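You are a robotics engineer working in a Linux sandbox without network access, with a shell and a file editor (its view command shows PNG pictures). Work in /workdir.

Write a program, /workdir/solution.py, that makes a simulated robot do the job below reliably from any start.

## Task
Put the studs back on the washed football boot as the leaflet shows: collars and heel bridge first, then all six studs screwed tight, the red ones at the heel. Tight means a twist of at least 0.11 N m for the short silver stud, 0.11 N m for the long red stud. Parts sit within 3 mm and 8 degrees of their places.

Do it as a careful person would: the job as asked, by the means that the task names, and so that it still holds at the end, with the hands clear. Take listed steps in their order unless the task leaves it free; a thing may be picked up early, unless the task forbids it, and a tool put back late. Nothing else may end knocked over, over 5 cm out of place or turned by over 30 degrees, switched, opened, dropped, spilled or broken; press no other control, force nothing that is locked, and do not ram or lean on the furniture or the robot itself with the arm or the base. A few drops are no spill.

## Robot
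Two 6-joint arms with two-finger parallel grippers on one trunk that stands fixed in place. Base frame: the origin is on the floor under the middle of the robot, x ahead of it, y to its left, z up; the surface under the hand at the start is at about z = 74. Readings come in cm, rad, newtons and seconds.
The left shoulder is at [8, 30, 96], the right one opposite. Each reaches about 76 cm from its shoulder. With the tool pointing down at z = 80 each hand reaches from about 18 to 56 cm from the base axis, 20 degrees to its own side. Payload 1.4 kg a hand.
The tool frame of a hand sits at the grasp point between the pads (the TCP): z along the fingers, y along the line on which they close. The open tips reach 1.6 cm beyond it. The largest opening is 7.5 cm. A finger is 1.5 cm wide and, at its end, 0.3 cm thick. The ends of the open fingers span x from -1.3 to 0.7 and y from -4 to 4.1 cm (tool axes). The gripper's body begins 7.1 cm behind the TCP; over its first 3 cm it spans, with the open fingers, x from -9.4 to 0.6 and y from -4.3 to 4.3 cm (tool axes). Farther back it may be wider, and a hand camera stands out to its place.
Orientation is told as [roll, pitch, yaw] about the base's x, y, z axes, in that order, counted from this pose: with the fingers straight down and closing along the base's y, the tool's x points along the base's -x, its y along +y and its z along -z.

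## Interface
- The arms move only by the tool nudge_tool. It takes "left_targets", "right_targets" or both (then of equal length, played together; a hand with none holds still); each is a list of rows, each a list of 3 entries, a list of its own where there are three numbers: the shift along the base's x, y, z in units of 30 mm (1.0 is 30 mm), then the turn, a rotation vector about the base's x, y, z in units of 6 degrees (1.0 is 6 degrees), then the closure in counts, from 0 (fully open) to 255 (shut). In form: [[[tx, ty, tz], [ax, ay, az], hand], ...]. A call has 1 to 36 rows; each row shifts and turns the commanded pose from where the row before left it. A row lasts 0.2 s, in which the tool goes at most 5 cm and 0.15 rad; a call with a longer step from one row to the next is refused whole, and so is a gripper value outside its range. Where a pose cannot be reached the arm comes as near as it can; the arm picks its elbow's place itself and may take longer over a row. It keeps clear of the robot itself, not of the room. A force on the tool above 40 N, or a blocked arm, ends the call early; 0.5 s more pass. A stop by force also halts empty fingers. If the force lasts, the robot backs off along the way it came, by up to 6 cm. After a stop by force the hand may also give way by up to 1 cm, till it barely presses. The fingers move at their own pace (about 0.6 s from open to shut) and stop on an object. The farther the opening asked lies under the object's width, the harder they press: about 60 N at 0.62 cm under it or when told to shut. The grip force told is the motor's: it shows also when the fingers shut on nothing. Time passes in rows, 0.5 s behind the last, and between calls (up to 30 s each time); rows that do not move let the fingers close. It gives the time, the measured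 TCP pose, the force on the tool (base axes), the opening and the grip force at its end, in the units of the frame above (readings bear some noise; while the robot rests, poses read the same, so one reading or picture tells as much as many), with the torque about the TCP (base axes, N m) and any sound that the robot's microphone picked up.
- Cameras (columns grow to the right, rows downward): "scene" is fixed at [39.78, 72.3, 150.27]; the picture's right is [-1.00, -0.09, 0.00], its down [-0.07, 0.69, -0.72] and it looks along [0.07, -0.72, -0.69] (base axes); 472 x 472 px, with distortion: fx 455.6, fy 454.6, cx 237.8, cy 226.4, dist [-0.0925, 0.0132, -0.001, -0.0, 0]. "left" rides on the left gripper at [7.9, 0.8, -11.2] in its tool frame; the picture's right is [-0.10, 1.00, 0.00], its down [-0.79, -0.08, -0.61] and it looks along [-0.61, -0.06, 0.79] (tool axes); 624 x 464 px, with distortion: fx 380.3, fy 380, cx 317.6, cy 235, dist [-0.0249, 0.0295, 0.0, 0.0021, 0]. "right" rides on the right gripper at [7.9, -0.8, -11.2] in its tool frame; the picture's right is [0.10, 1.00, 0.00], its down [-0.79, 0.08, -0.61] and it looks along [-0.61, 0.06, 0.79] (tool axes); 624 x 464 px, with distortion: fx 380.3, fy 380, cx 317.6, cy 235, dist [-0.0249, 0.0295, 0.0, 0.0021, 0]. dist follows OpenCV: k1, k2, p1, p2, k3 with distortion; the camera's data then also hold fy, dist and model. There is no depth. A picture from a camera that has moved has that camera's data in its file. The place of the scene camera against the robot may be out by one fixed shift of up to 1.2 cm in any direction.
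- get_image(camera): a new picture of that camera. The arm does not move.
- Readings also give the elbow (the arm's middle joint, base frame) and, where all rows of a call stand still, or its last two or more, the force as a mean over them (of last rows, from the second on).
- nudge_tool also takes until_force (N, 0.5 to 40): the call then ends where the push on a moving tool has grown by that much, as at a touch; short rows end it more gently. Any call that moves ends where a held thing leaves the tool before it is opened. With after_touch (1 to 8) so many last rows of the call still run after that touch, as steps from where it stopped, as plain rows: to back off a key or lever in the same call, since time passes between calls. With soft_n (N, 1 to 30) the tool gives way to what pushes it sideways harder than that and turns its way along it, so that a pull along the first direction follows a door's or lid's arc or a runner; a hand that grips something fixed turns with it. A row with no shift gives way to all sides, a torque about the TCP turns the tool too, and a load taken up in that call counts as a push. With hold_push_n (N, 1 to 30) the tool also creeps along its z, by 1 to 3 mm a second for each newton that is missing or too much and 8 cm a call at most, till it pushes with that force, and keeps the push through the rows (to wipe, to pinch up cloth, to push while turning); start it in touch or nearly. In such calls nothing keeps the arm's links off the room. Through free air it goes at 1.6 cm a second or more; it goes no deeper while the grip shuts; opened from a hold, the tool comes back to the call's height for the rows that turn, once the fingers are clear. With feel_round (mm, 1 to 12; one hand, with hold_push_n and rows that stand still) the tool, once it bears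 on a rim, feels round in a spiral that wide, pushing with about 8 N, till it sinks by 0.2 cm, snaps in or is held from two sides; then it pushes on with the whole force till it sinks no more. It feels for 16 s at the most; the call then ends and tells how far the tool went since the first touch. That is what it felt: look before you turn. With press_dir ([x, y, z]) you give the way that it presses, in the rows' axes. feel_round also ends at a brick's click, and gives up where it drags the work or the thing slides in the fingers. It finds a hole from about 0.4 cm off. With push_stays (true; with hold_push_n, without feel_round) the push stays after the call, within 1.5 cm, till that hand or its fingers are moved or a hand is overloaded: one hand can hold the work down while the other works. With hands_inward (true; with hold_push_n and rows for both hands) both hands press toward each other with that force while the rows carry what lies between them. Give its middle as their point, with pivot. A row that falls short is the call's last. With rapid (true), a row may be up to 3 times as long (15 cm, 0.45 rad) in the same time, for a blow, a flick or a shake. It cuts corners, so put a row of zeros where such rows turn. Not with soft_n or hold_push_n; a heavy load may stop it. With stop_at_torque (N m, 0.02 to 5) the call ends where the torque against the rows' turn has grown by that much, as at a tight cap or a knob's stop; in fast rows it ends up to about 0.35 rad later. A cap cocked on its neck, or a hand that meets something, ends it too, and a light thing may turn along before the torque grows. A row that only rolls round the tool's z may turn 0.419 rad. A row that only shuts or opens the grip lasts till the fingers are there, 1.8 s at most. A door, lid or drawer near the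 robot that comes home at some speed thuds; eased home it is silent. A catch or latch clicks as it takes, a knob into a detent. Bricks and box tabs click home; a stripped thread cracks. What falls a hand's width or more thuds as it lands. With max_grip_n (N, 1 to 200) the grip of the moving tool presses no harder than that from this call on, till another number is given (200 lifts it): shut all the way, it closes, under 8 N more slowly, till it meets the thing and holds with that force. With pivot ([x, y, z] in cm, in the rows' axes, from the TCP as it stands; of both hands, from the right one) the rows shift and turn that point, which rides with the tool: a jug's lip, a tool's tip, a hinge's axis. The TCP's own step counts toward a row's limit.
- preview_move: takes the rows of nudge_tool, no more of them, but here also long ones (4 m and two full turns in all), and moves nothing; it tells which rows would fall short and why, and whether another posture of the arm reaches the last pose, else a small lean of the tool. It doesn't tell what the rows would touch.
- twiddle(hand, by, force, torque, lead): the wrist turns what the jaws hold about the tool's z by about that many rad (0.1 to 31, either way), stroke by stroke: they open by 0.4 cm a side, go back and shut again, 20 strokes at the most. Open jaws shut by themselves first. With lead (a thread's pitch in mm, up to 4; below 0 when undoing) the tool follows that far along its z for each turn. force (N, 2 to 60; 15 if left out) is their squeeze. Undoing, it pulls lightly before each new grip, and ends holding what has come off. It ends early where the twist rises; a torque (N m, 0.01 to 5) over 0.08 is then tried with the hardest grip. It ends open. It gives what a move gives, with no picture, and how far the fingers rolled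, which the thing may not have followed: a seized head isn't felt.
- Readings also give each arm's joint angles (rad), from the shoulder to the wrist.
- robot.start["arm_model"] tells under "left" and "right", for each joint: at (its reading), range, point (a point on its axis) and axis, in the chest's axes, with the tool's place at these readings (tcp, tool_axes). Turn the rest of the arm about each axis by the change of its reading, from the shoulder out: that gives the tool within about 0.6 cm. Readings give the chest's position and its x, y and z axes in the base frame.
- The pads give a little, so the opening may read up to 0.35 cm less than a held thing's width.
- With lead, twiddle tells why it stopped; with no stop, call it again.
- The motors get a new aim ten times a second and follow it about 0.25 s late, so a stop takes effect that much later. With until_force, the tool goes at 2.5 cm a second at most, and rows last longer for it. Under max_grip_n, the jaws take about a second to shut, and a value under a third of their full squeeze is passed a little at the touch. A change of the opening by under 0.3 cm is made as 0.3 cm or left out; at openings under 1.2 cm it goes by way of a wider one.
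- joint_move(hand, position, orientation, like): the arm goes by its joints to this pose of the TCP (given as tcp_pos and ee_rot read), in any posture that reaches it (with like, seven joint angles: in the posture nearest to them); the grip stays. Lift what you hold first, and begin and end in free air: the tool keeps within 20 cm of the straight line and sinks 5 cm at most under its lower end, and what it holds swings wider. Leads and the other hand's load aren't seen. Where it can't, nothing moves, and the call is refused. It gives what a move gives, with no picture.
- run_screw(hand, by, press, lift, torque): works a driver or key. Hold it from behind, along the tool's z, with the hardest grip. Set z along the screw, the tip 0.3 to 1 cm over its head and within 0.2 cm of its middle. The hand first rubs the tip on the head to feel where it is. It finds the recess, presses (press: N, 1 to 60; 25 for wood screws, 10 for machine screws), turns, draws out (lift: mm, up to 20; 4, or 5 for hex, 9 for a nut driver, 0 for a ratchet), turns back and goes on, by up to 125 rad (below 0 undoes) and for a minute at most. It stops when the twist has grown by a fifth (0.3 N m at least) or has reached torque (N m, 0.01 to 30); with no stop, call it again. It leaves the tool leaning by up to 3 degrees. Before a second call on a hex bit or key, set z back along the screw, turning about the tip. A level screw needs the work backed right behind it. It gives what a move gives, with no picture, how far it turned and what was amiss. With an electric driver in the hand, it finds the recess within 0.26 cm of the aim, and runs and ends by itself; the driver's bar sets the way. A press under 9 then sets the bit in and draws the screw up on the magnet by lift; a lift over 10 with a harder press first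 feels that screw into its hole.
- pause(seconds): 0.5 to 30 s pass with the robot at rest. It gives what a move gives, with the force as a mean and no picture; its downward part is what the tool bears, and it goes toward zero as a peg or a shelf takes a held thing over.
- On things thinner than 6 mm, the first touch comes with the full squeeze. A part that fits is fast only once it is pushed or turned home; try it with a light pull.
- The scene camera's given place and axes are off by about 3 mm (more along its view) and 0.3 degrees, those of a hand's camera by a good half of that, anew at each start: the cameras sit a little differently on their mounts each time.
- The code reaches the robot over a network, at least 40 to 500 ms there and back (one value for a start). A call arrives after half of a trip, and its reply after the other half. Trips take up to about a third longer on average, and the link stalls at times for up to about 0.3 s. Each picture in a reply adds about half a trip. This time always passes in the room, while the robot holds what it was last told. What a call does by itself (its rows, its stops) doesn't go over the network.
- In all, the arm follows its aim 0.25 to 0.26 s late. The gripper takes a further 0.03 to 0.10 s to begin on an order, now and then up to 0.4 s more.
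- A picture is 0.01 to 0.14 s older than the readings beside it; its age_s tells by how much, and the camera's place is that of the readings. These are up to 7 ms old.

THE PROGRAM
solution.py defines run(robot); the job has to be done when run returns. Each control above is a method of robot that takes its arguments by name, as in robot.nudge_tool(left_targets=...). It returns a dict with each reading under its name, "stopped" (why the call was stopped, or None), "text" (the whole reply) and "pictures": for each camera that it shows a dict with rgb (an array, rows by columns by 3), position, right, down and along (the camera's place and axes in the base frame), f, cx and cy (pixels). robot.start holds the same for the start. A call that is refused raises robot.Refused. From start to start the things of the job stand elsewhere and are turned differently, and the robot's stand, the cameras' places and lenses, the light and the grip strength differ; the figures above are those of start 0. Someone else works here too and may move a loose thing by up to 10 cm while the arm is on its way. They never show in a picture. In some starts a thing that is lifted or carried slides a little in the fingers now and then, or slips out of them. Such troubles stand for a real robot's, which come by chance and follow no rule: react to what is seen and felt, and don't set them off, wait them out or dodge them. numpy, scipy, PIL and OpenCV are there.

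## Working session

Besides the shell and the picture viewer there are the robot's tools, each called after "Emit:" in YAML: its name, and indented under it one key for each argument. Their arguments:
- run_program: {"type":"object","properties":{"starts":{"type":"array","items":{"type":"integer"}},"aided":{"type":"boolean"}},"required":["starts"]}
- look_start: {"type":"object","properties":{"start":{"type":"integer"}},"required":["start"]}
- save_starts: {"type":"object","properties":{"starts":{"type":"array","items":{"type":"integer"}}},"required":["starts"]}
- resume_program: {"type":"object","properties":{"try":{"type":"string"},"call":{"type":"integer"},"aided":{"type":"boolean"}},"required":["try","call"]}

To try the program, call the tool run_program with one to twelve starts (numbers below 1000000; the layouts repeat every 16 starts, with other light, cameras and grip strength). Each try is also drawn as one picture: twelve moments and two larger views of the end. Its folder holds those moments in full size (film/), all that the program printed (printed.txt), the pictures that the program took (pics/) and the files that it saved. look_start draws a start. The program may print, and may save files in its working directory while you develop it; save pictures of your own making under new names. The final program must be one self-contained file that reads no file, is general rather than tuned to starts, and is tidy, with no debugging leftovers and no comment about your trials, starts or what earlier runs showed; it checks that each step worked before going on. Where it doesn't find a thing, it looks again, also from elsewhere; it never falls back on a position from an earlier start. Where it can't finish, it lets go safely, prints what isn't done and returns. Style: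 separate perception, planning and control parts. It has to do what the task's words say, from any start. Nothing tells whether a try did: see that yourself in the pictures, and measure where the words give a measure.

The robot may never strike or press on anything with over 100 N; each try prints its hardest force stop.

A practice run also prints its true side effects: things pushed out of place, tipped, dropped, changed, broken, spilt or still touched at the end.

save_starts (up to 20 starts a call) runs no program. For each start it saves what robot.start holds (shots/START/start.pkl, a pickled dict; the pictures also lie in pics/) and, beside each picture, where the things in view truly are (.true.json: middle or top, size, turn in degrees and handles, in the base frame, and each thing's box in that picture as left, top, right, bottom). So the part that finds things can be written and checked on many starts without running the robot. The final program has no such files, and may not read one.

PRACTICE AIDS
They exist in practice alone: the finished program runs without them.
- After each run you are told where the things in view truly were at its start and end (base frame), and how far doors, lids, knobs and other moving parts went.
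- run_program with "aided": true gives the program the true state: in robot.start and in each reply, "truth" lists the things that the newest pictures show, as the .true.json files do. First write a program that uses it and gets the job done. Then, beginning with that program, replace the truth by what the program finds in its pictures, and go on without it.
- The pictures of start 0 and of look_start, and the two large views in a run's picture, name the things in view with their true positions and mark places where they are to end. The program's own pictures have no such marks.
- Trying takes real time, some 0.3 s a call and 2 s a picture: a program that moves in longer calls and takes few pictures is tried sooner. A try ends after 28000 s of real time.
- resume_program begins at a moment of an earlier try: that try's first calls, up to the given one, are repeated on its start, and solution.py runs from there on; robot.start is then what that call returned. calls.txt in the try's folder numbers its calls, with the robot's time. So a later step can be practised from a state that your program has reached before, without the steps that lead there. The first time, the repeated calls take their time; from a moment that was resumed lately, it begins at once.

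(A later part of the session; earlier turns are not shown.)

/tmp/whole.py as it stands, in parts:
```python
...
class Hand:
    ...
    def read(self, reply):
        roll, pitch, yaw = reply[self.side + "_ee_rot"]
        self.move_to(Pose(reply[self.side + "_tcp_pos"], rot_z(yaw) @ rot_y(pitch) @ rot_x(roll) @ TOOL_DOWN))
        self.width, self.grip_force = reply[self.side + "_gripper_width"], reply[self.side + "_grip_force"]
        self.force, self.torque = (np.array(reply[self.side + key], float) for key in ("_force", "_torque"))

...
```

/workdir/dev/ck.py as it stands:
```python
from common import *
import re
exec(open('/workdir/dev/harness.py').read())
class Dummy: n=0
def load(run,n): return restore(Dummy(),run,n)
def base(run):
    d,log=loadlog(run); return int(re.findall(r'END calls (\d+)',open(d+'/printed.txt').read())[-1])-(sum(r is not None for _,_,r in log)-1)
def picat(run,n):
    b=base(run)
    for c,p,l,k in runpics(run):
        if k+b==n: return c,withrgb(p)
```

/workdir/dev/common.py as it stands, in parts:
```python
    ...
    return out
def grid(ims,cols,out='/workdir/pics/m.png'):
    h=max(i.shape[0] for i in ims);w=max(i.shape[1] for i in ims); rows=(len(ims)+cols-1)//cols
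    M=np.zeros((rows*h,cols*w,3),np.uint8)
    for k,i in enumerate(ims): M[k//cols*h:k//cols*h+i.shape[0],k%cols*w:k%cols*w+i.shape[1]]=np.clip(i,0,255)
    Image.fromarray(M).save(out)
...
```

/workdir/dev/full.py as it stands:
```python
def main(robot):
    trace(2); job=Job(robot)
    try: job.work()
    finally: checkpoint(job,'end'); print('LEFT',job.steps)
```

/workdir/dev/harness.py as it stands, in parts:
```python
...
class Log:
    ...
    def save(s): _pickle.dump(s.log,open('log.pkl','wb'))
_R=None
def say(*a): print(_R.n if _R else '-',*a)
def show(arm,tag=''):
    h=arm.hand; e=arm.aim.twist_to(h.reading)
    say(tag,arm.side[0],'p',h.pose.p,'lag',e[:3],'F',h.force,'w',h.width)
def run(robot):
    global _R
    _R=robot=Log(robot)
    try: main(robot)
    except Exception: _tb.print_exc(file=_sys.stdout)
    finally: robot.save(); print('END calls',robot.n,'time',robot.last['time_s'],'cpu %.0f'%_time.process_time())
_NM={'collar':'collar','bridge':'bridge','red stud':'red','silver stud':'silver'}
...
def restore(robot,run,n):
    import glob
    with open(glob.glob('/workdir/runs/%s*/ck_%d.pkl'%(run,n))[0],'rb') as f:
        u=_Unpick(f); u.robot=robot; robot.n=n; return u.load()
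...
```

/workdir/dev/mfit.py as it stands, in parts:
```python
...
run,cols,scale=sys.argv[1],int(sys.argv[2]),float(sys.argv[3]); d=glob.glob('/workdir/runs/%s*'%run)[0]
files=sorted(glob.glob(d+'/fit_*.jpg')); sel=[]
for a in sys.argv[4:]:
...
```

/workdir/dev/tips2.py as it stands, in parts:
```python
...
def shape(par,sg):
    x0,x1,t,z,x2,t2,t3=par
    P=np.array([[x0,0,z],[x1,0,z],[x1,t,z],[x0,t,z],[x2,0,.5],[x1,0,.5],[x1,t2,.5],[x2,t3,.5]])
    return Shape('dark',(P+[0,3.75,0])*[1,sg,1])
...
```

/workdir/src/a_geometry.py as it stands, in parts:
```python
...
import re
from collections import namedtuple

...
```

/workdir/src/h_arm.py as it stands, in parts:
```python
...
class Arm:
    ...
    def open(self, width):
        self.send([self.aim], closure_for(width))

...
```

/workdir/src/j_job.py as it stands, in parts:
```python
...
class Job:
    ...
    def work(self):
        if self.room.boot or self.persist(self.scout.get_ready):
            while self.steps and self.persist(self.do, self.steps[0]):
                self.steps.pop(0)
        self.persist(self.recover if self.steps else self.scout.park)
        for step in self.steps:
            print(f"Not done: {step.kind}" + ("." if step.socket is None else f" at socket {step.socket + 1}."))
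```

Emit:
run_program:
  starts: [96,98,99,101,102,103]
  aided: true

```text
start 96: the program ran to its end; ended at 1883 s after 1009 calls; force stops 0; side effects: none; picture: runs/025_start96/film.png
truly, at the start (base frame, cm): yellow stud collar middle [52.4, 26.4, 74.5], turned 75.0 degrees; yellow stud collar middle [57.7, 38.1, 74.5], turned 165.0 degrees; yellow stud collar middle [44.5, 16.1, 74.5], turned 145.0 degrees; yellow stud collar middle [62.6, 16.6, 74.5], turned -84.0 degrees; white heel bridge middle [73.0, 19.2, 74.5], turned 116.0 degrees; short silver stud middle [42.3, -24.1, 76.0], turned -95.0 degrees; short silver stud middle [41.8, -28.7, 76.0], turned -78.0 degrees; short silver stud middle [46.7, -24.5, 76.0], turned -61.0 degrees; short silver stud middle [46.3, -29.1, 76.0], turned -44.0 degrees; long red stud middle [51.2, -25.0, 76.3], turned -27.0 degrees; long red stud middle [50.8, -29.5, 76.3], turned -10.0 degrees; stud block middle [46.5, -26.8, 75.0], turned -95.0 degrees
truly, at the end (base frame, cm): yellow stud collar middle [53.0, -12.0, 89.8], turned 29.0 degrees; yellow stud collar middle [51.6, -6.0, 89.8], turned 95.0 degrees; yellow stud collar middle [57.5, -12.0, 89.8], turned 105.0 degrees; yellow stud collar middle [57.9, -6.0, 89.8], turned -114.0 degrees; white heel bridge middle [55.0, 6.8, 89.8], turned 90.0 degrees; short silver stud middle [51.7, -6.0, 90.3], turned -95.0 degrees; short silver stud middle [53.0, -12.0, 90.3], turned -61.0 degrees; short silver stud middle [57.4, -12.0, 90.3], turned -67.0 degrees; short silver stud middle [57.9, -6.0, 90.3], turned -66.0 degrees; long red stud middle [50.8, -25.0, 76.3], turned -27.0 degrees; long red stud middle [57.0, 6.8, 90.6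], turned 11.0 degrees; stud block middle [46.1, -26.8, 75.0], turned -95.0 degrees
 -46.38 100.  ] y-55 t4
988  fit co0.90 | co0.90 | br1.00 br1.00 br1.00 | co0.90 | co0.90 | re1.00
988  fit wo0.53
988 study [55.7   6.9  89.36] leaf 0.98 [ 47.24 -26.77  74.  ] [('red', 52, -25)]
988 CHECKPOINT Step(kind='red stud', socket=1) t=1844
988 choose 0.97 right red stud [ 51.93 -24.88  76.  ] grip [-0.64  0.    1.83] y0 t40 to [53.7   6.9  90.86]
988  route r 1 [ 41.98 -26.49  89.28] y4 t10
990  fit wo1.00
990  fit wo1.00
990 choose 0.97 right red stud [ 51.92 -24.89  76.  ] grip [-0.64  0.    1.83] y0 t40 to [53.7   6.9  90.86]
990  route r 1 [ 51.29 -24.94  81.33] y5 t40
992  fit re0.92
992 MISHAP the red stud is not where it was  
Trouble: the red stud is not where it was.
993  route r 1 [ 17.47 -46.38 100.  ] y-55 t4
995  fit co0.90 | co0.90 | br1.00 br1.00 br1.00 | co0.90 | co0.90 | re1.00
995  fit wo0.69
995 study [55.7   6.89 89.36] leaf 0.98 [ 47.21 -26.78  74.  ] [('red', 52, -25)]
995 CHECKPOINT Step(kind='red stud', socket=1) t=1857
995 choose 0.97 right red stud [ 51.9  -24.89  76.  ] grip [-0.64  0.    1.83] y0 t40 to [53.7   6.89 90.86]
995  route r 1 [ 41.95 -26.5   89.28] y4 t10
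997  fit wo1.00
997  fit wo1.00
997 choose 0.97 right red stud [ 51.89 -24.89  76.  ] grip [-0.64  0.    1.83] y0 t40 to [53.7   6.9  90.86]
997  route r 1 [ 51.26 -24.94  81.33] y5 t40
999  fit re0.88
999 MISHAP the red stud is not where it was  
Trouble: the red stud is not where it was.
1000  route r 1 [ 17.47 -46.38 100.  ] y-55 t4
1002  fit co0.90 | co0.90 | br1.00 br1.00 br1.00 | co0.90 | co0.90 | re1.00
1002  fit wo0.69
1002 study [55.7   6.89 89.36] leaf 0.98 [ 47.19 -26.78  74.  ] [('red', 52, -25)]
1002 CHECKPOINT Step(kind='red stud', socket=1) t=1869
1002 choose 0.97 right red stud [ 51.87 -24.9   76.  ] grip [-0.64  0.    1.83] y0 t40 to [53.7   6.89 90.86]
1002  route r 1 [ 41.93 -26.5   89.28] y4 t10
1004  fit wo1.00
1004  fit wo1.00
1004 choose 0.97 right red stud [ 51.87 -24.9   76.  ] grip [-0.64  0.    1.83] y0 t40 to [53.7   6.89 90.86]
1004  route r 1 [ 51.24 -24.95  81.33] y5 t40
1006  fit re0.88
1006 MISHAP the red stud is not where it was  
Trouble: the red stud is not where it was.
1007  route r 1 [ 17.47 -46.38 100.  ] y-55 t4
1009  fit co0.90 | co0.90 | br1.00 br1.00 br1.00 | co0.90 | co0.90 | re1.00
1009  fit wo0.78
1009 study [55.7   6.89 89.37] leaf 0.98 [ 47.16 -26.79  74.  ] [('red', 52, -25)]
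Not done: red stud at socket 2.
1009 CHECKPOINT end t=1882
LEFT [Step(kind='red stud', socket=1)]
END calls 1009 time 1882.0 cpu 39

start 98: the program ran to its end; ended at 475 s after 337 calls; force stops 0; side effects: none; picture: runs/025_start98/film.png
truly, at the start (base frame, cm): yellow stud collar middle [38.8, 19.6, 74.5], turned -72.0 degrees; yellow stud collar middle [53.8, 29.1, 74.5], turned 114.0 degrees; yellow stud collar middle [43.4, 12.7, 74.5], turned 93.0 degrees; yellow stud collar middle [43.8, 31.0, 74.5], turned 57.0 degrees; white heel bridge middle [75.6, 27.8, 74.5], turned 127.0 degrees; short silver stud middle [39.5, -23.7, 76.0], turned -68.0 degrees; short silver stud middle [41.3, -27.9, 76.0], turned -51.0 degrees; short silver stud middle [43.7, -22.0, 76.0], turned -34.0 degrees; short silver stud middle [45.4, -26.2, 76.0], turned -17.0 degrees; long red stud middle [49.6, -24.6, 76.3], turned 17.0 degrees; stud block middle [44.6, -24.1, 75.0], turned -68.0 degrees; leaflet middle [72.0, -2.7, 87.3], turned -86.0 degrees
truly, at the end (base frame, cm): yellow stud collar middle [52.9, -1.0, 89.8], turned -99.0 degrees; yellow stud collar middle [48.0, -7.0, 89.8], turned 73.0 degrees; yellow stud collar middle [43.4, 12.7, 74.5], turned 93.0 degrees; yellow stud collar middle [52.4, -7.0, 89.8], turned 18.0 degrees; white heel bridge middle [75.6, 27.8, 74.5], turned 127.0 degrees; short silver stud middle [39.5, -23.7, 76.0], turned -68.0 degrees; short silver stud middle [41.3, -27.9, 76.0], turned -51.0 degrees; short silver stud middle [43.7, -22.0, 76.0], turned -34.0 degrees; short silver stud middle [45.4, -26.2, 76.0], turned -17.0 degrees; long red stud middle [47.9, -20.3, 76.3], turned 0.0 degrees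; long red stud middle [49.6, -24.6, 76.3], turned 17.0 degrees; stud block middle [44.6, -24.1, 75.0], turned -68.0 degrees
] leaf 0.94 [ 44.24 -23.86  74.  ] [('sil', 39, -23), ('sil', 41, -28), ('sil', 43, -22), ('sil', 45, -26), ('red', 48, -20), ('red', 49, -24), ('bri', 74, 28)]
321  route l 1 [27.32 38.34 93.95] y23 t20
323  fit 
323 study [49.4  12.12 89.19] leaf 0.94 [ 44.24 -23.86  74.  ] [('sil', 39, -23), ('sil', 41, -28), ('sil', 43, -22), ('sil', 45, -26), ('red', 48, -20), ('red', 49, -24), ('bri', 74, 28)]
323  route l 1 [56.26 41.22 87.2 ] y13 t30
325  fit 
325 study [49.4  12.12 89.19] leaf 0.94 [ 44.24 -23.86  74.  ] [('sil', 39, -23), ('sil', 41, -28), ('sil', 43, -22), ('sil', 45, -26), ('red', 48, -20), ('red', 49, -24), ('bri', 74, 28)]
325  route l 1 [ 17.47  46.38 100.  ] y55 t4
326  route r 1 [ 47.56 -41.88  90.95] y-17 t10
328  fit 
328 study [49.4  12.12 89.19] leaf 0.94 [ 44.24 -23.86  74.  ] [('sil', 39, -23), ('sil', 41, -28), ('sil', 43, -22), ('sil', 45, -26), ('red', 48, -20), ('red', 49, -24), ('bri', 74, 28)]
328  route r 1 [ 17.47 -46.38 100.  ] y-55 t4
329  route l 1 [23.44 41.56 92.07] y36 t-0
331  fit 
331 study [49.4  12.12 89.19] leaf 0.94 [ 44.24 -23.86  74.  ] [('sil', 39, -23), ('sil', 41, -28), ('sil', 43, -22), ('sil', 45, -26), ('red', 48, -20), ('red', 49, -24), ('bri', 74, 28)]
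331  route l 1 [ 17.47  46.38 100.  ] y55 t4
332  route r 1 [ 27.29 -38.25  93.94] y-23 t20
334  fit 
334  fit wo1.00
334 study [49.4  12.12 89.18] leaf 0.94 [ 44.24 -23.86  74.  ] [('sil', 39, -23), ('sil', 41, -28), ('sil', 43, -22), ('sil', 45, -26), ('red', 48, -20), ('red', 49, -24), ('bri', 74, 28)]
334 MISHAP no collar is to be seen  
Trouble: no collar is to be seen.
335  route r 1 [ 17.47 -46.38 100.  ] y-55 t4
337  fit br1.00 br1.00 br1.00 | co1.00 | co1.00 | co1.00
337  fit wo1.00
337 study [49.4  12.12 89.18] leaf 0.94 [ 44.24 -23.86  74.  ] [('sil', 39, -23), ('sil', 41, -28), ('sil', 43, -22), ('sil', 45, -26), ('red', 48, -20), ('red', 49, -24), ('bri', 74, 28)]
Not done: collar at socket 4.
Not done: bridge.
Not done: silver stud at socket 5.
Not done: silver stud at socket 3.
Not done: silver stud at socket 6.
Not done: silver stud at socket 4.
Not done: red stud at socket 1.
Not done: red stud at socket 2.
337 CHECKPOINT end t=475
LEFT [Step(kind='collar', socket=3), Step(kind='bridge', socket=None), Step(kind='silver stud', socket=4), Step(kind='silver stud', socket=2), Step(kind='silver stud', socket=5), Step(kind='silver stud', socket=3), Step(kind='red stud', socket=0), Step(kind='red stud', socket=1)]
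END calls 337 time 474.6 cpu 33

start 99: the program ran to its end; ended at 1686 s after 941 calls; force stops 0; side effects: none; picture: runs/025_start99/film.png
truly, at the start (base frame, cm): yellow stud collar middle [34.0, -16.4, 74.5], turned -95.0 degrees; yellow stud collar middle [45.8, -10.2, 74.5], turned 93.0 degrees; yellow stud collar middle [62.0, -13.3, 74.5], turned 42.0 degrees; yellow stud collar middle [58.6, 2.3, 74.5], turned -158.0 degrees; white heel bridge middle [51.0, -4.9, 74.5], turned -99.0 degrees; short silver stud middle [48.8, -43.9, 76.0], turned -106.0 degrees; short silver stud middle [47.5, -48.4, 76.0], turned -89.0 degrees; short silver stud middle [53.1, -45.2, 76.0], turned -72.0 degrees; short silver stud middle [51.8, -49.6, 76.0], turned -55.0 degrees; long red stud middle [57.4, -46.5, 76.3], turned -38.0 degrees; long red stud middle [56.1, -50.9, 76.3], turned -21.0 degrees; stud block middle [52.5, -47.4, 75.0], turned -106.0 degrees
truly, at the end (base frame, cm): yellow stud collar middle [46.6, -30.9, 89.8], turned -141.0 degrees; yellow stud collar middle [52.4, -37.0, 89.8], turned 53.0 degrees; yellow stud collar middle [52.8, -31.0, 89.8], turned -13.0 degrees; yellow stud collar middle [48.0, -37.0, 89.8], turned 150.0 degrees; white heel bridge middle [50.0, -18.2, 89.8], turned -90.0 degrees; short silver stud middle [48.0, -37.0, 90.3], turned 172.0 degrees; short silver stud middle [52.4, -37.0, 90.3], turned -99.0 degrees; short silver stud middle [46.7, -31.0, 90.3], turned -154.0 degrees; short silver stud middle [52.8, -31.0, 90.3], turned -67.0 degrees; long red stud middle [56.8, -46.2, 76.3], turned -39.0 degrees; long red stud middle [52.0, -18.2, 90.6], turned -62.0 degrees; stud block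 middle [51.9, -47.1, 75.0], turned -107.0 degrees
tudy [ 50.78 -18.25  89.36] leaf 0.98 [ 52.98 -47.46  74.  ] []
909  route r 1 [ 44.19 -40.99  96.29] y-17 t10
911  fit co1.00 | co1.00 | co1.00 | co1.00
911  fit wo1.00
911 study [ 50.76 -18.25  89.38] leaf 0.98 [ 52.94 -47.41  74.  ] [('red', 58, -47)]
911 choose 0.95 right red stud [ 57.92 -46.55  76.  ] grip [-0.28  0.    1.92] y0 t25 to [ 48.76 -18.24  90.88]
911  route r 1 [ 45.5  -43.94  93.79] y-20 t10
913  fit wo1.00
913  fit wo1.00
913 choose 0.95 right red stud [ 57.91 -46.53  76.  ] grip [-0.45  0.    1.89] y0 t33 to [ 48.76 -18.23  90.88]
913  route r 3 [ 57.47 -46.63  81.39] y13 t33
917  fit re0.76
917 MISHAP the red stud is not where it was  
Trouble: the red stud is not where it was.
918  route r 2 [ 17.47 -46.38 100.  ] y-55 t4
921  fit re1.00 | co1.00 | co1.00 | br0.95 br0.90 | co1.00 | co1.00
921  fit wo0.58
921 study [ 50.75 -18.22  89.37] leaf 0.98 [ 52.94 -47.35  74.  ] [('red', 58, -46)]
921 CHECKPOINT Step(kind='red stud', socket=1) t=1654
921 choose 0.95 right red stud [ 57.92 -46.48  76.  ] grip [-0.45  0.    1.89] y0 t33 to [ 48.75 -18.21  90.87]
921  route r 1 [ 45.49 -43.89  93.79] y-20 t10
923  fit wo1.00
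923  fit wo1.00
923 choose 0.95 right red stud [ 57.91 -46.48  76.  ] grip [-0.45  0.    1.89] y0 t33 to [ 48.75 -18.21  90.87]
923  route r 3 [ 57.47 -46.58  81.39] y13 t33
927  fit re0.68
927 MISHAP the red stud is not where it was  
Trouble: the red stud is not where it was.
928  route r 2 [ 17.47 -46.38 100.  ] y-55 t4
931  fit re1.00 | co1.00 | co1.00 | br0.95 br0.90 | co1.00 | co1.00
931  fit wo0.58
931 study [ 50.74 -18.2   89.37] leaf 0.98 [ 52.94 -47.31  74.  ] [('red', 58, -46)]
931 CHECKPOINT Step(kind='red stud', socket=1) t=1670
931 choose 0.95 right red stud [ 57.92 -46.44  76.  ] grip [-0.45  0.    1.89] y0 t33 to [ 48.74 -18.19  90.87]
931  route r 1 [ 45.5  -43.85  93.79] y-20 t10
933  fit wo1.00
933  fit wo1.00
933 choose 0.95 right red stud [ 57.92 -46.44  76.  ] grip [-0.45  0.    1.89] y0 t33 to [ 48.75 -18.19  90.87]
933  route r 3 [ 57.48 -46.54  81.39] y13 t33
937  fit re0.68
937 MISHAP the red stud is not where it was  
Trouble: the red stud is not where it was.
938  route r 2 [ 17.47 -46.38 100.  ] y-55 t4
941  fit re1.00 | co1.00 | co1.00 | br0.95 br0.80 | co1.00 | co1.00
941  fit wo0.58
941 study [ 50.74 -18.18  89.36] leaf 0.98 [ 52.95 -47.28  74.  ] [('red', 58, -46)]
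Not done: red stud at socket 2.
941 CHECKPOINT end t=1686
LEFT [Step(kind='red stud', socket=1)]
END calls 941 time 1685.7 cpu 37

start 101: the program ran to its end; ended at 1153 s after 719 calls; force stops 0; side effects: none; picture: runs/025_start101/film.png
truly, at the start (base frame, cm): yellow stud collar middle [28.2, 4.3, 74.5], turned 68.0 degrees; yellow stud collar middle [33.8, 23.0, 74.5], turned -116.0 degrees; yellow stud collar middle [61.6, 7.5, 74.5], turned 49.0 degrees; yellow stud collar middle [44.3, 23.0, 74.5], turned -73.0 degrees; white heel bridge middle [61.6, 15.1, 74.5], turned 30.0 degrees; short silver stud middle [38.9, -21.3, 76.0], turned -92.0 degrees; short silver stud middle [51.6, -31.6, 74.7], turned 78.0 degrees; short silver stud middle [43.4, -21.5, 76.0], turned -58.0 degrees; short silver stud middle [43.2, -26.1, 76.0], turned -41.0 degrees; long red stud middle [47.9, -21.7, 76.3], turned -24.0 degrees; long red stud middle [47.7, -26.3, 76.3], turned -7.0 degrees; stud block middle [43.3, -23.8, 75.0], turned -92.0 degrees
truly, at the end (base frame, cm): yellow stud collar middle [52.4, -12.0, 89.8], turned 2.0 degrees; yellow stud collar middle [52.8, -6.0, 89.8], turned -158.0 degrees; yellow stud collar middle [46.7, -6.0, 89.8], turned 62.0 degrees; yellow stud collar middle [48.0, -12.0, 89.8], turned -124.0 degrees; white heel bridge middle [49.9, 6.8, 89.8], turned 90.0 degrees; short silver stud middle [52.9, -6.0, 90.3], turned -121.0 degrees; short silver stud middle [51.6, -31.6, 74.7], turned 78.0 degrees; short silver stud middle [48.0, -12.0, 90.3], turned -85.0 degrees; short silver stud middle [52.4, -12.0, 90.3], turned -71.0 degrees; long red stud middle [47.6, -21.7, 76.3], turned -24.0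 degrees; long red stud middle [47.4, -26.2, 76.3], turned -7.0 degrees; stud block middle [43.0, -23.8, 75.0], turned -92.0 degrees
'red', 47, -22), ('sil', 51, -32)]
698 CHECKPOINT Step(kind='silver stud', socket=3) t=1119
698 choose 0.99 right silver stud [ 50.86 -32.    74.  ] grip [-0.45  0.    1.89] y0 t33 to [45.81 -6.17 90.84]
698  route r 1 [ 45.64 -31.1   87.38] y-3 t10
700  fit 
700 choose 0.99 right silver stud [ 50.86 -31.68  74.  ] grip [-0.45  0.    1.89] y0 t33 to [45.81 -6.17 90.84]
700  route r 1 [ 50.41 -31.69  79.39] y1 t33
702  fit 
702 MISHAP the silver stud is not where it was  
Trouble: the silver stud is not where it was.
703  route r 1 [ 17.47 -46.38 100.  ] y-55 t4
705  fit co1.00 | co1.00 | co1.00 | br1.00 br0.89 br1.00 | co1.00
705  fit wo0.97
705 study [49.17  6.62 89.34] leaf 0.98 [ 42.45 -23.87  74.  ] [('red', 47, -26), ('red', 47, -22), ('sil', 51, -32)]
705 CHECKPOINT Step(kind='silver stud', socket=3) t=1131
705 choose 1.00 right silver stud [ 50.92 -32.04  74.  ] grip [-0.45  0.    1.89] y0 t33 to [45.82 -6.16 90.84]
705  route r 1 [ 45.7  -31.14  87.38] y-3 t10
707  fit 
707 choose 0.99 right silver stud [ 50.89 -31.68  74.  ] grip [-0.45  0.    1.89] y0 t33 to [45.82 -6.16 90.84]
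707  route r 1 [ 50.44 -31.69  79.39] y1 t33
709  fit 
709 MISHAP the silver stud is not where it was  
Trouble: the silver stud is not where it was.
710  route r 1 [ 17.47 -46.38 100.  ] y-55 t4
712  fit co1.00 | co1.00 | co1.00 | br1.00 br0.89 br1.00 | co1.00
712  fit wo0.97
712 study [49.17  6.63 89.33] leaf 0.98 [ 42.44 -23.86  74.  ] [('red', 47, -26), ('red', 47, -22), ('sil', 51, -32)]
712 CHECKPOINT Step(kind='silver stud', socket=3) t=1141
712 choose 1.00 right silver stud [ 50.91 -32.04  74.  ] grip [-0.45  0.    1.89] y0 t33 to [45.83 -6.16 90.83]
712  route r 1 [ 45.68 -31.13  87.38] y-3 t10
714  fit 
714 choose 0.99 right silver stud [ 50.85 -31.75  74.  ] grip [-0.45  0.    1.89] y0 t33 to [45.83 -6.16 90.83]
714  route r 1 [ 50.4  -31.76  79.39] y2 t33
716  fit 
716 MISHAP the silver stud is not where it was  
Trouble: the silver stud is not where it was.
717  route r 1 [ 17.47 -46.38 100.  ] y-55 t4
719  fit co1.00 | co1.00 | co1.00 | br1.00 br0.89 br1.00 | co1.00
719  fit wo0.97
719 study [49.17  6.64 89.33] leaf 0.98 [ 42.43 -23.86  74.  ] [('red', 47, -26), ('red', 47, -22), ('sil', 51, -32)]
Not done: silver stud at socket 4.
Not done: red stud at socket 1.
Not done: red stud at socket 2.
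719 CHECKPOINT end t=1153
LEFT [Step(kind='silver stud', socket=3), Step(kind='red stud', socket=0), Step(kind='red stud', socket=1)]
END calls 719 time 1152.8 cpu 33

start 102: the program ran to its end; ended at 177 s after 123 calls; force stops 0; side effects: none; picture: runs/025_start102/film.png
truly, at the start (base frame, cm): yellow stud collar middle [19.6, 41.0, 74.5], turned 69.0 degrees; yellow stud collar middle [42.5, 50.3, 74.5], turned -122.0 degrees; yellow stud collar middle [33.2, 63.3, 74.5], turned -70.0 degrees; white heel bridge middle [29.9, 46.2, 74.5], turned -156.0 degrees; short silver stud middle [55.7, 16.3, 76.0], turned -69.0 degrees; short silver stud middle [57.3, 12.0, 76.0], turned -52.0 degrees; short silver stud middle [59.9, 17.9, 76.0], turned -35.0 degrees; short silver stud middle [61.5, 13.6, 76.0], turned -18.0 degrees; long red stud middle [64.1, 19.5, 76.3], turned -1.0 degrees; long red stud middle [65.7, 15.2, 76.3], turned 16.0 degrees; stud block middle [60.7, 15.7, 75.0], turned -69.0 degrees; leaflet middle [56.7, 59.0, 87.3], turned -42.0 degrees; black drip cup middle [61.2, -63.6, 75.0], turned -140.0 degrees
truly, at the end (base frame, cm): yellow stud collar middle [19.6, 41.0, 74.5], turned 69.0 degrees; yellow stud collar middle [48.6, 33.1, 89.8], turned -23.0 degrees; yellow stud collar middle [52.7, 28.6, 89.8], turned -157.0 degrees; yellow stud collar middle [49.5, 25.4, 89.8], turned -129.0 degrees; white heel bridge middle [29.9, 46.2, 74.5], turned -156.0 degrees; short silver stud middle [55.7, 16.3, 76.0], turned -69.0 degrees; short silver stud middle [57.3, 12.0, 76.0], turned -52.0 degrees; short silver stud middle [59.9, 17.9, 76.0], turned -35.0 degrees; short silver stud middle [61.5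, 13.6, 76.0], turned -18.0 degrees; long red stud middle [64.1, 19.5, 76.3], turned -1.0 degrees; long red stud middle [65.7, 15.2, 76.3], turned 16.0 degrees; leaflet middle [56.7, 59.0, 87.3], turned -42.0 degrees
0.67
113 lowered [ 0.08 -0.05 -0.12] l p [49.62 25.3  91.02] lag [ 0.42 -0.01  0.97] F [ 1.2 -0.6  5. ] w 2.01
117  fit br1.00 | co1.00 | co0.81 | co1.00
117 seated [49.99 25.31 89.28] ([49.5, 25.4, 89.8], -129.0, 0)
117 CHECKPOINT Step(kind='collar', socket=3) t=164
117 MISHAP no collar is within reach  
Trouble: no collar is within reach.
118  route l 1 [ 17.47  46.38 100.  ] y55 t4
120  fit br1.00 br1.00 br1.00 | co1.00 | co1.00 | co1.00
120  fit wo1.00
120 study [38.15 40.04 89.28] leaf 0.98 [61.11 15.67 74.  ] [('sil', 56, 16), ('sil', 58, 12), ('sil', 60, 18), ('sil', 62, 14), ('red', 65, 19), ('red', 66, 15), ('col', 20, 41), ('bri', 31, 46), ('bri', 15, 2)]
120 CHECKPOINT Step(kind='collar', socket=3) t=170
120 MISHAP no collar is within reach  
Trouble: no collar is within reach.
121  fit br1.00 br1.00 br1.00 | co1.00 | co1.00 | co1.00
121  fit wo1.00
121 study [38.15 40.04 89.28] leaf 0.98 [61.08 15.67 74.  ] [('sil', 56, 16), ('sil', 58, 12), ('sil', 60, 18), ('sil', 62, 14), ('red', 64, 19), ('red', 66, 15), ('col', 20, 41), ('bri', 31, 46), ('bri', 15, 2)]
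121 CHECKPOINT Step(kind='collar', socket=3) t=170
121 MISHAP no collar is within reach  
Trouble: no collar is within reach.
122  fit br1.00 br1.00 br1.00 | co1.00 | co1.00 | co1.00
122  fit wo1.00
122 study [38.15 40.04 89.28] leaf 0.98 [61.07 15.67 74.  ] [('sil', 56, 16), ('sil', 58, 12), ('sil', 60, 18), ('sil', 62, 14), ('red', 64, 19), ('red', 66, 15), ('col', 20, 41), ('bri', 31, 46), ('bri', 15, 2)]
122 CHECKPOINT Step(kind='collar', socket=3) t=170
122 MISHAP no collar is within reach  
Trouble: no collar is within reach.
123  fit br1.00 br1.00 br1.00 | co1.00 | co1.00 | co1.00
123  fit wo1.00
123 study [38.15 40.03 89.28] leaf 0.98 [61.06 15.67 74.  ] [('sil', 56, 16), ('sil', 58, 12), ('sil', 60, 18), ('sil', 62, 14), ('red', 64, 19), ('red', 66, 15), ('col', 20, 41), ('bri', 31, 46), ('bri', 15, 2)]
Not done: collar at socket 4.
Not done: bridge.
Not done: silver stud at socket 5.
Not done: silver stud at socket 3.
Not done: silver stud at socket 6.
Not done: silver stud at socket 4.
Not done: red stud at socket 1.
Not done: red stud at socket 2.
123 CHECKPOINT end t=170
LEFT [Step(kind='collar', socket=3), Step(kind='bridge', socket=None), Step(kind='silver stud', socket=4), Step(kind='silver stud', socket=2), Step(kind='silver stud', socket=5), Step(kind='silver stud', socket=3), Step(kind='red stud', socket=0), Step(kind='red stud', socket=1)]
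END calls 123 time 170.2 cpu 14

start 103: the program ran to its end; ended at 1580 s after 939 calls; force stops 0; side effects: none; picture: runs/025_start103/film.png
truly, at the start (base frame, cm): yellow stud collar middle [35.1, 13.7, 74.5], turned 6.0 degrees; yellow stud collar middle [43.5, 17.8, 74.5], turned -135.0 degrees; yellow stud collar middle [51.5, 9.0, 74.5], turned -157.0 degrees; yellow stud collar middle [37.5, 19.4, 74.5], turned -68.0 degrees; white heel bridge middle [62.3, 16.4, 74.5], turned -170.0 degrees; short silver stud middle [43.4, -38.6, 76.0], turned -59.0 degrees; short silver stud middle [45.7, -42.6, 76.0], turned -42.0 degrees; short silver stud middle [47.2, -36.4, 76.0], turned -25.0 degrees; short silver stud middle [49.6, -40.3, 76.0], turned -8.0 degrees; long red stud middle [51.1, -34.1, 76.3], turned 9.0 degrees; long red stud middle [53.5, -38.0, 76.3], turned 26.0 degrees; stud block middle [48.4, -38.3, 75.0], turned -59.0 degrees
truly, at the end (base frame, cm): yellow stud collar middle [52.8, -11.0, 89.8], turned -39.0 degrees; yellow stud collar middle [48.0, -17.0, 89.8], turned -169.0 degrees; yellow stud collar middle [46.6, -11.0, 89.8], turned -148.0 degrees; yellow stud collar middle [52.5, -17.0, 89.8], turned -111.0 degrees; white heel bridge middle [49.9, 1.8, 89.8], turned -90.0 degrees; short silver stud middle [48.0, -17.0, 90.3], turned -71.0 degrees; short silver stud middle [52.4, -17.0, 90.3], turned -31.0 degrees; short silver stud middle [52.9, -11.0, 90.3], turned -9.0 degrees; short silver stud middle [46.7, -11.0, 90.3], turned 0.0 degrees; long red stud middle [52.0, 1.8, 90.6], turned 12.0 degrees; long red stud middle [53.2, -37.9, 76.3], turned 25.0 degrees; stud block middle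 [48.2, -38.2, 75.0], turned -60.0 degrees
was  
Trouble: the red stud is not where it was.
916  route r 1 [ 17.47 -46.38 100.  ] y-55 t4
918  fit co0.82 | co1.00 | co1.00 | br1.00 br1.00 | co1.00
918  fit wo0.92
918 study [49.6   1.41 89.39] leaf 0.98 [ 47.9  -38.81  74.  ] [('red', 53, -39)]
918 CHECKPOINT Step(kind='red stud', socket=1) t=1548
918 choose 1.00 right red stud [ 52.94 -38.56  76.  ] grip [-0.45  0.    1.89] y0 t33 to [47.6   1.43 90.89]
918  route r 1 [ 43.   -37.02  89.3 ] y-12 t10
920  fit wo1.00
920  fit wo1.00
920 choose 1.00 right red stud [ 52.94 -38.56  76.  ] grip [-0.45  0.    1.89] y0 t33 to [47.6   1.43 90.89]
920  route r 1 [ 52.5  -38.48  81.39] y-10 t33
922  fit re0.88
922 MISHAP the red stud is not where it was  
Trouble: the red stud is not where it was.
923  route r 1 [ 17.47 -46.38 100.  ] y-55 t4
925  fit co0.82 | co1.00 | co1.00 | br1.00 br1.00 | co1.00
925  fit wo0.94
925 study [49.6   1.41 89.4 ] leaf 0.98 [ 47.88 -38.8   74.  ] [('red', 53, -39)]
925 CHECKPOINT Step(kind='red stud', socket=1) t=1559
925 choose 1.00 right red stud [ 52.93 -38.55  76.  ] grip [-0.45  0.    1.89] y0 t33 to [47.6   1.43 90.9 ]
925  route r 1 [ 42.98 -37.01  89.3 ] y-12 t10
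927  fit wo1.00
927  fit wo1.00
927 choose 1.00 right red stud [ 52.92 -38.55  76.  ] grip [-0.45  0.    1.89] y0 t33 to [47.6   1.43 90.9 ]
927  route r 1 [ 52.48 -38.47  81.39] y-10 t33
929  fit re0.92
929 MISHAP the red stud is not where it was  
Trouble: the red stud is not where it was.
930  route r 1 [ 17.47 -46.38 100.  ] y-55 t4
932  fit co0.82 | co1.00 | co1.00 | br1.00 br1.00 | co1.00
932  fit wo0.94
932 study [49.59  1.41 89.41] leaf 0.98 [ 47.87 -38.79  74.  ] [('red', 53, -39)]
932 CHECKPOINT Step(kind='red stud', socket=1) t=1570
932 choose 1.00 right red stud [ 52.92 -38.54  76.  ] grip [-0.45  0.    1.89] y0 t33 to [47.59  1.43 90.91]
932  route r 1 [ 42.97 -37.01  89.3 ] y-12 t10
934  fit wo1.00
934  fit wo1.00
934 choose 1.00 right red stud [ 52.91 -38.55  76.  ] grip [-0.45  0.    1.89] y0 t33 to [47.59  1.43 90.91]
934  route r 1 [ 52.47 -38.47  81.39] y-10 t33
936  fit re0.88
936 MISHAP the red stud is not where it was  
Trouble: the red stud is not where it was.
937  route r 1 [ 17.47 -46.38 100.  ] y-55 t4
939  fit co0.82 | co1.00 | co1.00 | br1.00 br1.00 | co1.00
939  fit wo0.97
939 study [49.59  1.41 89.42] leaf 0.98 [ 47.86 -38.79  74.  ] [('red', 53, -39)]
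Not done: red stud at socket 2.
939 CHECKPOINT end t=1580
LEFT [Step(kind='red stud', socket=1)]
END calls 939 time 1580.0 cpu 33
```

```bash
cd /workdir; python - <<'E'
p='dev/harness.py'; s=open(p).read()
s=s.replace("def say(*a): print(_R.n if _R else '-',*a)","""_T=None
def say(*a):
    global _T
    _T=_T or open('trace.txt','w')
    print(_R.n if _R else '-',*a,file=_T,flush=True)""")
s=s.replace("    finally: robot.save(); print(","    finally: robot.save(); say('END calls',robot.n); print(")
open(p,'w').write(s)
p='dev/ck.py'; s=open(p).read()
s=s.replace("open(d+'/printed.txt').read()","open(d+'/printed.txt').read()")
open(p,'w').write(s)
p='src/j_job.py'; s=open(p).read()
s=s.replace('''        for step in self.steps:
            print(f"Not done: {step.kind}" + ("." if step.socket is None else f" at socket {step.socket + 1}."))
''','''        if self.steps:
            print("Not done:", ", ".join(f"{count} x {kind}" for kind, count in Counter(s.kind for s in self.steps).items()))
''')
open(p,'w').write(s)
p='src/a_geometry.py'; s=open(p).read()
s=s.replace("import namedtuple","import Counter, namedtuple"); open(p,'w').write(s)
E
sed -i "s/; print('LEFT',job.steps)//" dev/full.py
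for d in runs/025*; do echo == $d; grep "MISHAP\|STOP\|lowered\|agree 0.[012]" $d/printed.txt | cut -c1-110 | awk '/lowered/{sub(/ [lr] p .*/,""); gsub(/ +/," "); sub(/lowered /,""); printf "%s; ",$0; next}{print}' | uniq | head -14; done
```

```text
== runs/025_start101
49 [ 0.13 0.09 -0.15]; 82 [-0.02 -0.04 -0.08]; 102  agree 0.16
113 [-0. 0.01 0.43]; 115 [-0.11 -0.05 -0. ]; 182 [ 0.26 -0.03 0.63]; 184 [ 0.38 -0.07 0.62]; 197 [ 0.07 -0.01 0.1 ]; 228 [ 0.16 -0.06 0.53]; 230 [ 0.25 -0.17 0.5 ]; 244 [-0. -0.04 0.02]; 278 [ 0.06 -0.01 -0.14]; 414 [ 0.06 0.05 -0.17]; 536 MISHAP the silver stud is not where it was  
543 MISHAP the silver stud is not where it was  
575 [ 0. 0.08 -0.08]; 695 MISHAP the silver stud is not where it was  
702 MISHAP the silver stud is not where it was  
709 MISHAP the silver stud is not where it was  
716 MISHAP the silver stud is not where it was  
== runs/025_start102
50 [ 0.04 -0.01 -0.06]; 82 [ 0.08 -0.01 -0.1 ]; 86 MISHAP no collar is within reach  
113 [ 0.08 -0.05 -0.12]; 117 MISHAP no collar is within reach  
120 MISHAP no collar is within reach  
121 MISHAP no collar is within reach  
122 MISHAP no collar is within reach  
== runs/025_start103
24 MISHAP the collar is not where it was  
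54 [-0.04 -0. -0.12]; 85 [ 0.02 -0.11 0.3 ]; 87 [ 0.01 -0.06 0.21]; 99 [ 0.24 -0.04 -0.07]; 127 [ 0. -0. 0.33]; 129 [-0.04 -0.05 0.3 ]; 139 [0.22 0. 0. ]; 169 [-0.03 -0.07 0.01]; 198 [0.05 0.01 0.21]; 200 [ 0. 0.03 -0.1 ]; 234 [ 0.03 0.02 -0.23]; 370 [ 0.02 -0.01 -0.2 ]; 505 [ 0.03 0.03 -0.14]; 641 [ 0.06 -0.02 -0.15]; 782 [-0.23 0.03 -0.31]; 897  STOP stopped in row 3 (right hand): the held thing left the tool; the comma r p [50.55  0.32 93.06] lag [
898 MISHAP the right hand is empty 1.29 |871 z+0.4 1.27 1.27 |875 z+0.2 1.29 1.29 1.29 1.29 1.29 1.29 1.29 |88
915 MISHAP the red stud is not where it was  
922 MISHAP the red stud is not where it was  
929 MISHAP the red stud is not where it was  
936 MISHAP the red stud is not where it was  
== runs/025_start96
47 [-0.12 -0.03 -0.09]; 84 [-0. 0.01 0.36]; 87 [-0.04 -0. -0.01]; 97 MISHAP the collar is not where it was  
125 [ 0.17 -0.11 0.01]; 146  agree 0.11
155 [-0.02 0.02 0.36]; 158 [-0.08 -0.01 0.07]; 179  agree 0.00
187 [0.32 0.01 0.49]; 212 [-0.02 0.05 -0.02]; 248 [-0.05 -0.03 -0.23]; 394 [-0.03 -0.01 -0.16]; 535 [-0.1 -0.06 -0.17]; 675 [ 0.19 0.05 -0.16]; 786  STOP stopped in row 3 (right hand): the held thing left the tool; the comma r p [53.02 -5.46 92.91] lag [
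787 MISHAP the right hand is empty |757 z+0.0 1.28 1.30 |761 z-0.1 1.30 1.30 1.30 1.30 1.30 1.30 1.30 |770 z+0
794 MISHAP the red stud is not where it was  
801 MISHAP the red stud is not where it was  
831 [ 0.35 -0.11 0.37]; 833 [ 0.38 -0.12 0.42]; 848 [ 0.26 0.14 -0.21]; 956  STOP stopped in row 3 (left hand): the held thing left the tool; the comman l p [56.12  7.99 92.73] lag [
957 MISHAP the left hand is empty |929 z-0.1 1.30 1.30 |933 z+0.1 1.30 1.28 1.28 1.28 1.30 1.30 1.30 |942 z-0.
967  STOP stopped in row 3 (left hand): the held thing left the tool; the comman l p [56.01  8.06 92.64] lag [
968 MISHAP the left hand is empty |963 z+0.1 1.45 1.30 1.34 0.88 
985 MISHAP the red stud is not where it was  
992 MISHAP the red stud is not where it was  
999 MISHAP the red stud is not where it was  
== runs/025_start98
40 [ 0.06 -0.08 0.23]; 42 [ 0.08 -0.05 -0.08]; 67  agree 0.00
76 [0.06 0.01 0.5 ]; 78 [-0.07 -0.08 0.36]; 93 [ 0.17 0.04 -0.04]; 125 [ 0.04 -0.05 0.45]; 127 [-0. -0.03 0.4 ]; 136 [ 0.13 -0.03 0.06]; 187 MISHAP no collar is to be seen  
236 MISHAP no collar is to be seen  
285 MISHAP no collar is to be seen  
334 MISHAP no collar is to be seen  
== runs/025_start99
35  agree 0.04
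44 [ 0.08 -0.04 -0.08]; 68  agree 0.25
81 [-0.02 0.01 0.24]; 83 [-0.04 -0.01 0.21]; 115 [ 0.18 -0.03 -0.14]; 142  agree 0.21
152 [ 0.25 -0.02 -0.19]; 183 [-0.02 0.02 -0.1 ]; 216 [ 0.09 -0.01 -0.11]; 355 [ 0.06 0.03 -0.17]; 460  STOP stopped in row 3 (right hand): the held thing left the tool; the comma r p [ 54.14 -31.39  93.14] la
461 MISHAP the right hand is empty 1.28 |436 z-0.0 1.29 1.28 1.28 1.28 1.28 1.28 1.28 |445 z-0.1 1.28 1.28 1.2
493 [ 0.12 0.03 -0.17]; 633 [ 0.07 0.02 -0.19]; 774 [ 0.06 0.03 -0.19]; 881  STOP stopped in row 3 (right hand): the held thing left the tool; the comma r p [ 53.75 -18.21  93.05] la
882 MISHAP the right hand is empty |854 z-0.1 1.28 1.28 |858 z-0.0 1.28 1.28 1.28 1.28 1.28 1.28 1.28 |867 z-0
902 MISHAP the red stud is not where it was  
917 MISHAP the red stud is not where it was  
927 MISHAP the red stud is not where it was  
937 MISHAP the red stud is not where it was  
```

```bash
cd /workdir; cat > dev/mm.py <<'E'
import sys,glob,os,numpy as np,cv2
# usage: mm.py cols scale run:n[,n|a-b] ...   (env CROP)
cols,scale=int(sys.argv[1]),float(sys.argv[2]); ims=[]
for arg in sys.argv[3:]:
    run,ns=arg.split(':'); d=(glob.glob('/workdir/runs/%s'%run.replace('_','_start')) or glob.glob('/workdir/runs/%s*'%run))[0]; files=sorted(glob.glob(d+'/fit_*.jpg'))
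    for a in ns.split(','):
        lo,hi=(map(int,a.split('-')) if '-' in a else (int(a),int(a)))
        for f in files:
            if lo<=int(f[-8:-4])<=hi:
                im=cv2.imread(f)
                if os.environ.get('CROP'): x0,y0,x1,y1=map(int,os.environ['CROP'].split(',')); im=im[y0:y1,x0:x1]
                im=cv2.resize(im,None,fx=scale,fy=scale,interpolation=cv2.INTER_AREA if scale<1 else cv2.INTER_CUBIC); cv2.putText(im,run[4:]+':'+str(int(f[-8:-4])),(4,18),0,.55,(0,255,255),2); ims.append(im)
h=max(i.shape[0] for i in ims);w=max(i.shape[1] for i in ims); M=np.zeros(((len(ims)+cols-1)//cols*h,cols*w,3),np.uint8)
for k,i in enumerate(ims): M[k//cols*h:k//cols*h+i.shape[0],k%cols*w:k%cols*w+i.shape[1]]=i
cv2.imwrite('/workdir/pics/m.png',M)
E
sed -n '/^2[0-9] \|^3[0-3] /p' runs/025_start103/printed.txt | cut -c1-200; echo; sed -n '/^9[0-9] \|^10[0-4] /p' runs/025_start96/printed.txt | cut -c1-200; python dev/mm.py 4 0.75 025_103:20-24 025_96:95-97,990,992 025_101:700,702 025_98:139-160 
```

```text
22  fit co0.97
22 choose 0.99 right collar [34.74 13.76 74.  ] grip [-0.45  0.    1.89] y0 t33 to [ 52.25 -17.42  89.17]
22  route r 1 [34.48 13.4  79.39] y55 t33
24  fit 
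24 MISHAP the collar is not where it was  
25  route r 2 [ 17.47 -46.38 100.  ] y-55 t4
28  fit br1.00 br1.00 br1.00 br1.00 br1.00 br1.00
28  fit wo0.97
28 study [49.83  1.38 89.13] leaf 0.98 [ 48.45 -39.    74.  ] [('sil', 43, -39), ('sil', 46, -43), ('sil', 47, -37), ('sil', 50, -41), ('red', 51, -35), ('red', 53, -39), ('col', 51, 8), ('col', 43, 1
28 CHECKPOINT Step(kind='collar', socket=4) t=60
28 choose 0.99 right collar [37.45 18.85 74.  ] grip [-0.45  0.    1.89] y0 t33 to [ 52.28 -17.42  89.13]
28  route r 2 [32.87 13.11 86.21] y57 t20
31  fit co1.00
31 choose 0.99 right collar [37.2 19.4 74. ] grip [-0.45  0.    1.89] y0 t33 to [ 52.26 -17.43  89.14]
31  route r 1 [36.97 19.02 79.39] y59 t33
33  fit co1.00

92  fit br0.92 br0.92 | co0.97 | co1.00
92 seated [58.67 -5.92 89.36] ([57.9, -6.0, 89.8], -102.0, 0)
92 CHECKPOINT Step(kind='collar', socket=5) t=144
92 choose 0.95 left collar [57.91 37.78 74.  ] grip [-0.76  0.    1.78] y0 t45 to [ 53.87 -11.92  89.36]
92  route l 2 [52.84 36.25 87.33] y9 t10
95  fit co1.00
95 choose 0.95 left collar [58.17 38.33 74.  ] grip [-0.76  0.    1.78] y0 t45 to [ 53.86 -11.91  89.37]
95  route l 1 [57.42 38.17 79.28] y12 t45
97  fit 
97 MISHAP the collar is not where it was  
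98  route l 1 [ 17.47  46.38 100.  ] y55 t4
100  fit br1.00 br1.00 br1.00 br1.00 | co1.00 | co1.00
100  fit wo0.78
100 study [55.76  6.88 89.36] leaf 0.98 [ 47.38 -27.14  74.  ] [('red', 52, -30), ('red', 52, -25), ('sil', 47, -29), ('sil', 48, -25), ('sil', 43, -29), ('sil', 43, -24), ('bri', 74, 19), ('col', 53,
100 CHECKPOINT Step(kind='collar', socket=5) t=158
100 choose 0.95 left collar [53.11 26.25 74.  ] grip [-0.76  0.    1.78] y0 t45 to [ 53.86 -11.92  89.36]
100  route l 1 [47.83 25.91 87.33] y-5 t10
102  fit co1.00
102 choose 0.95 left collar [52.93 26.54 74.  ] grip [-0.76  0.    1.78] y0 t45 to [ 53.85 -11.91  89.36]
102  route l 1 [52.17 26.61 79.28] y-5 t45
104  fit co1.00
```

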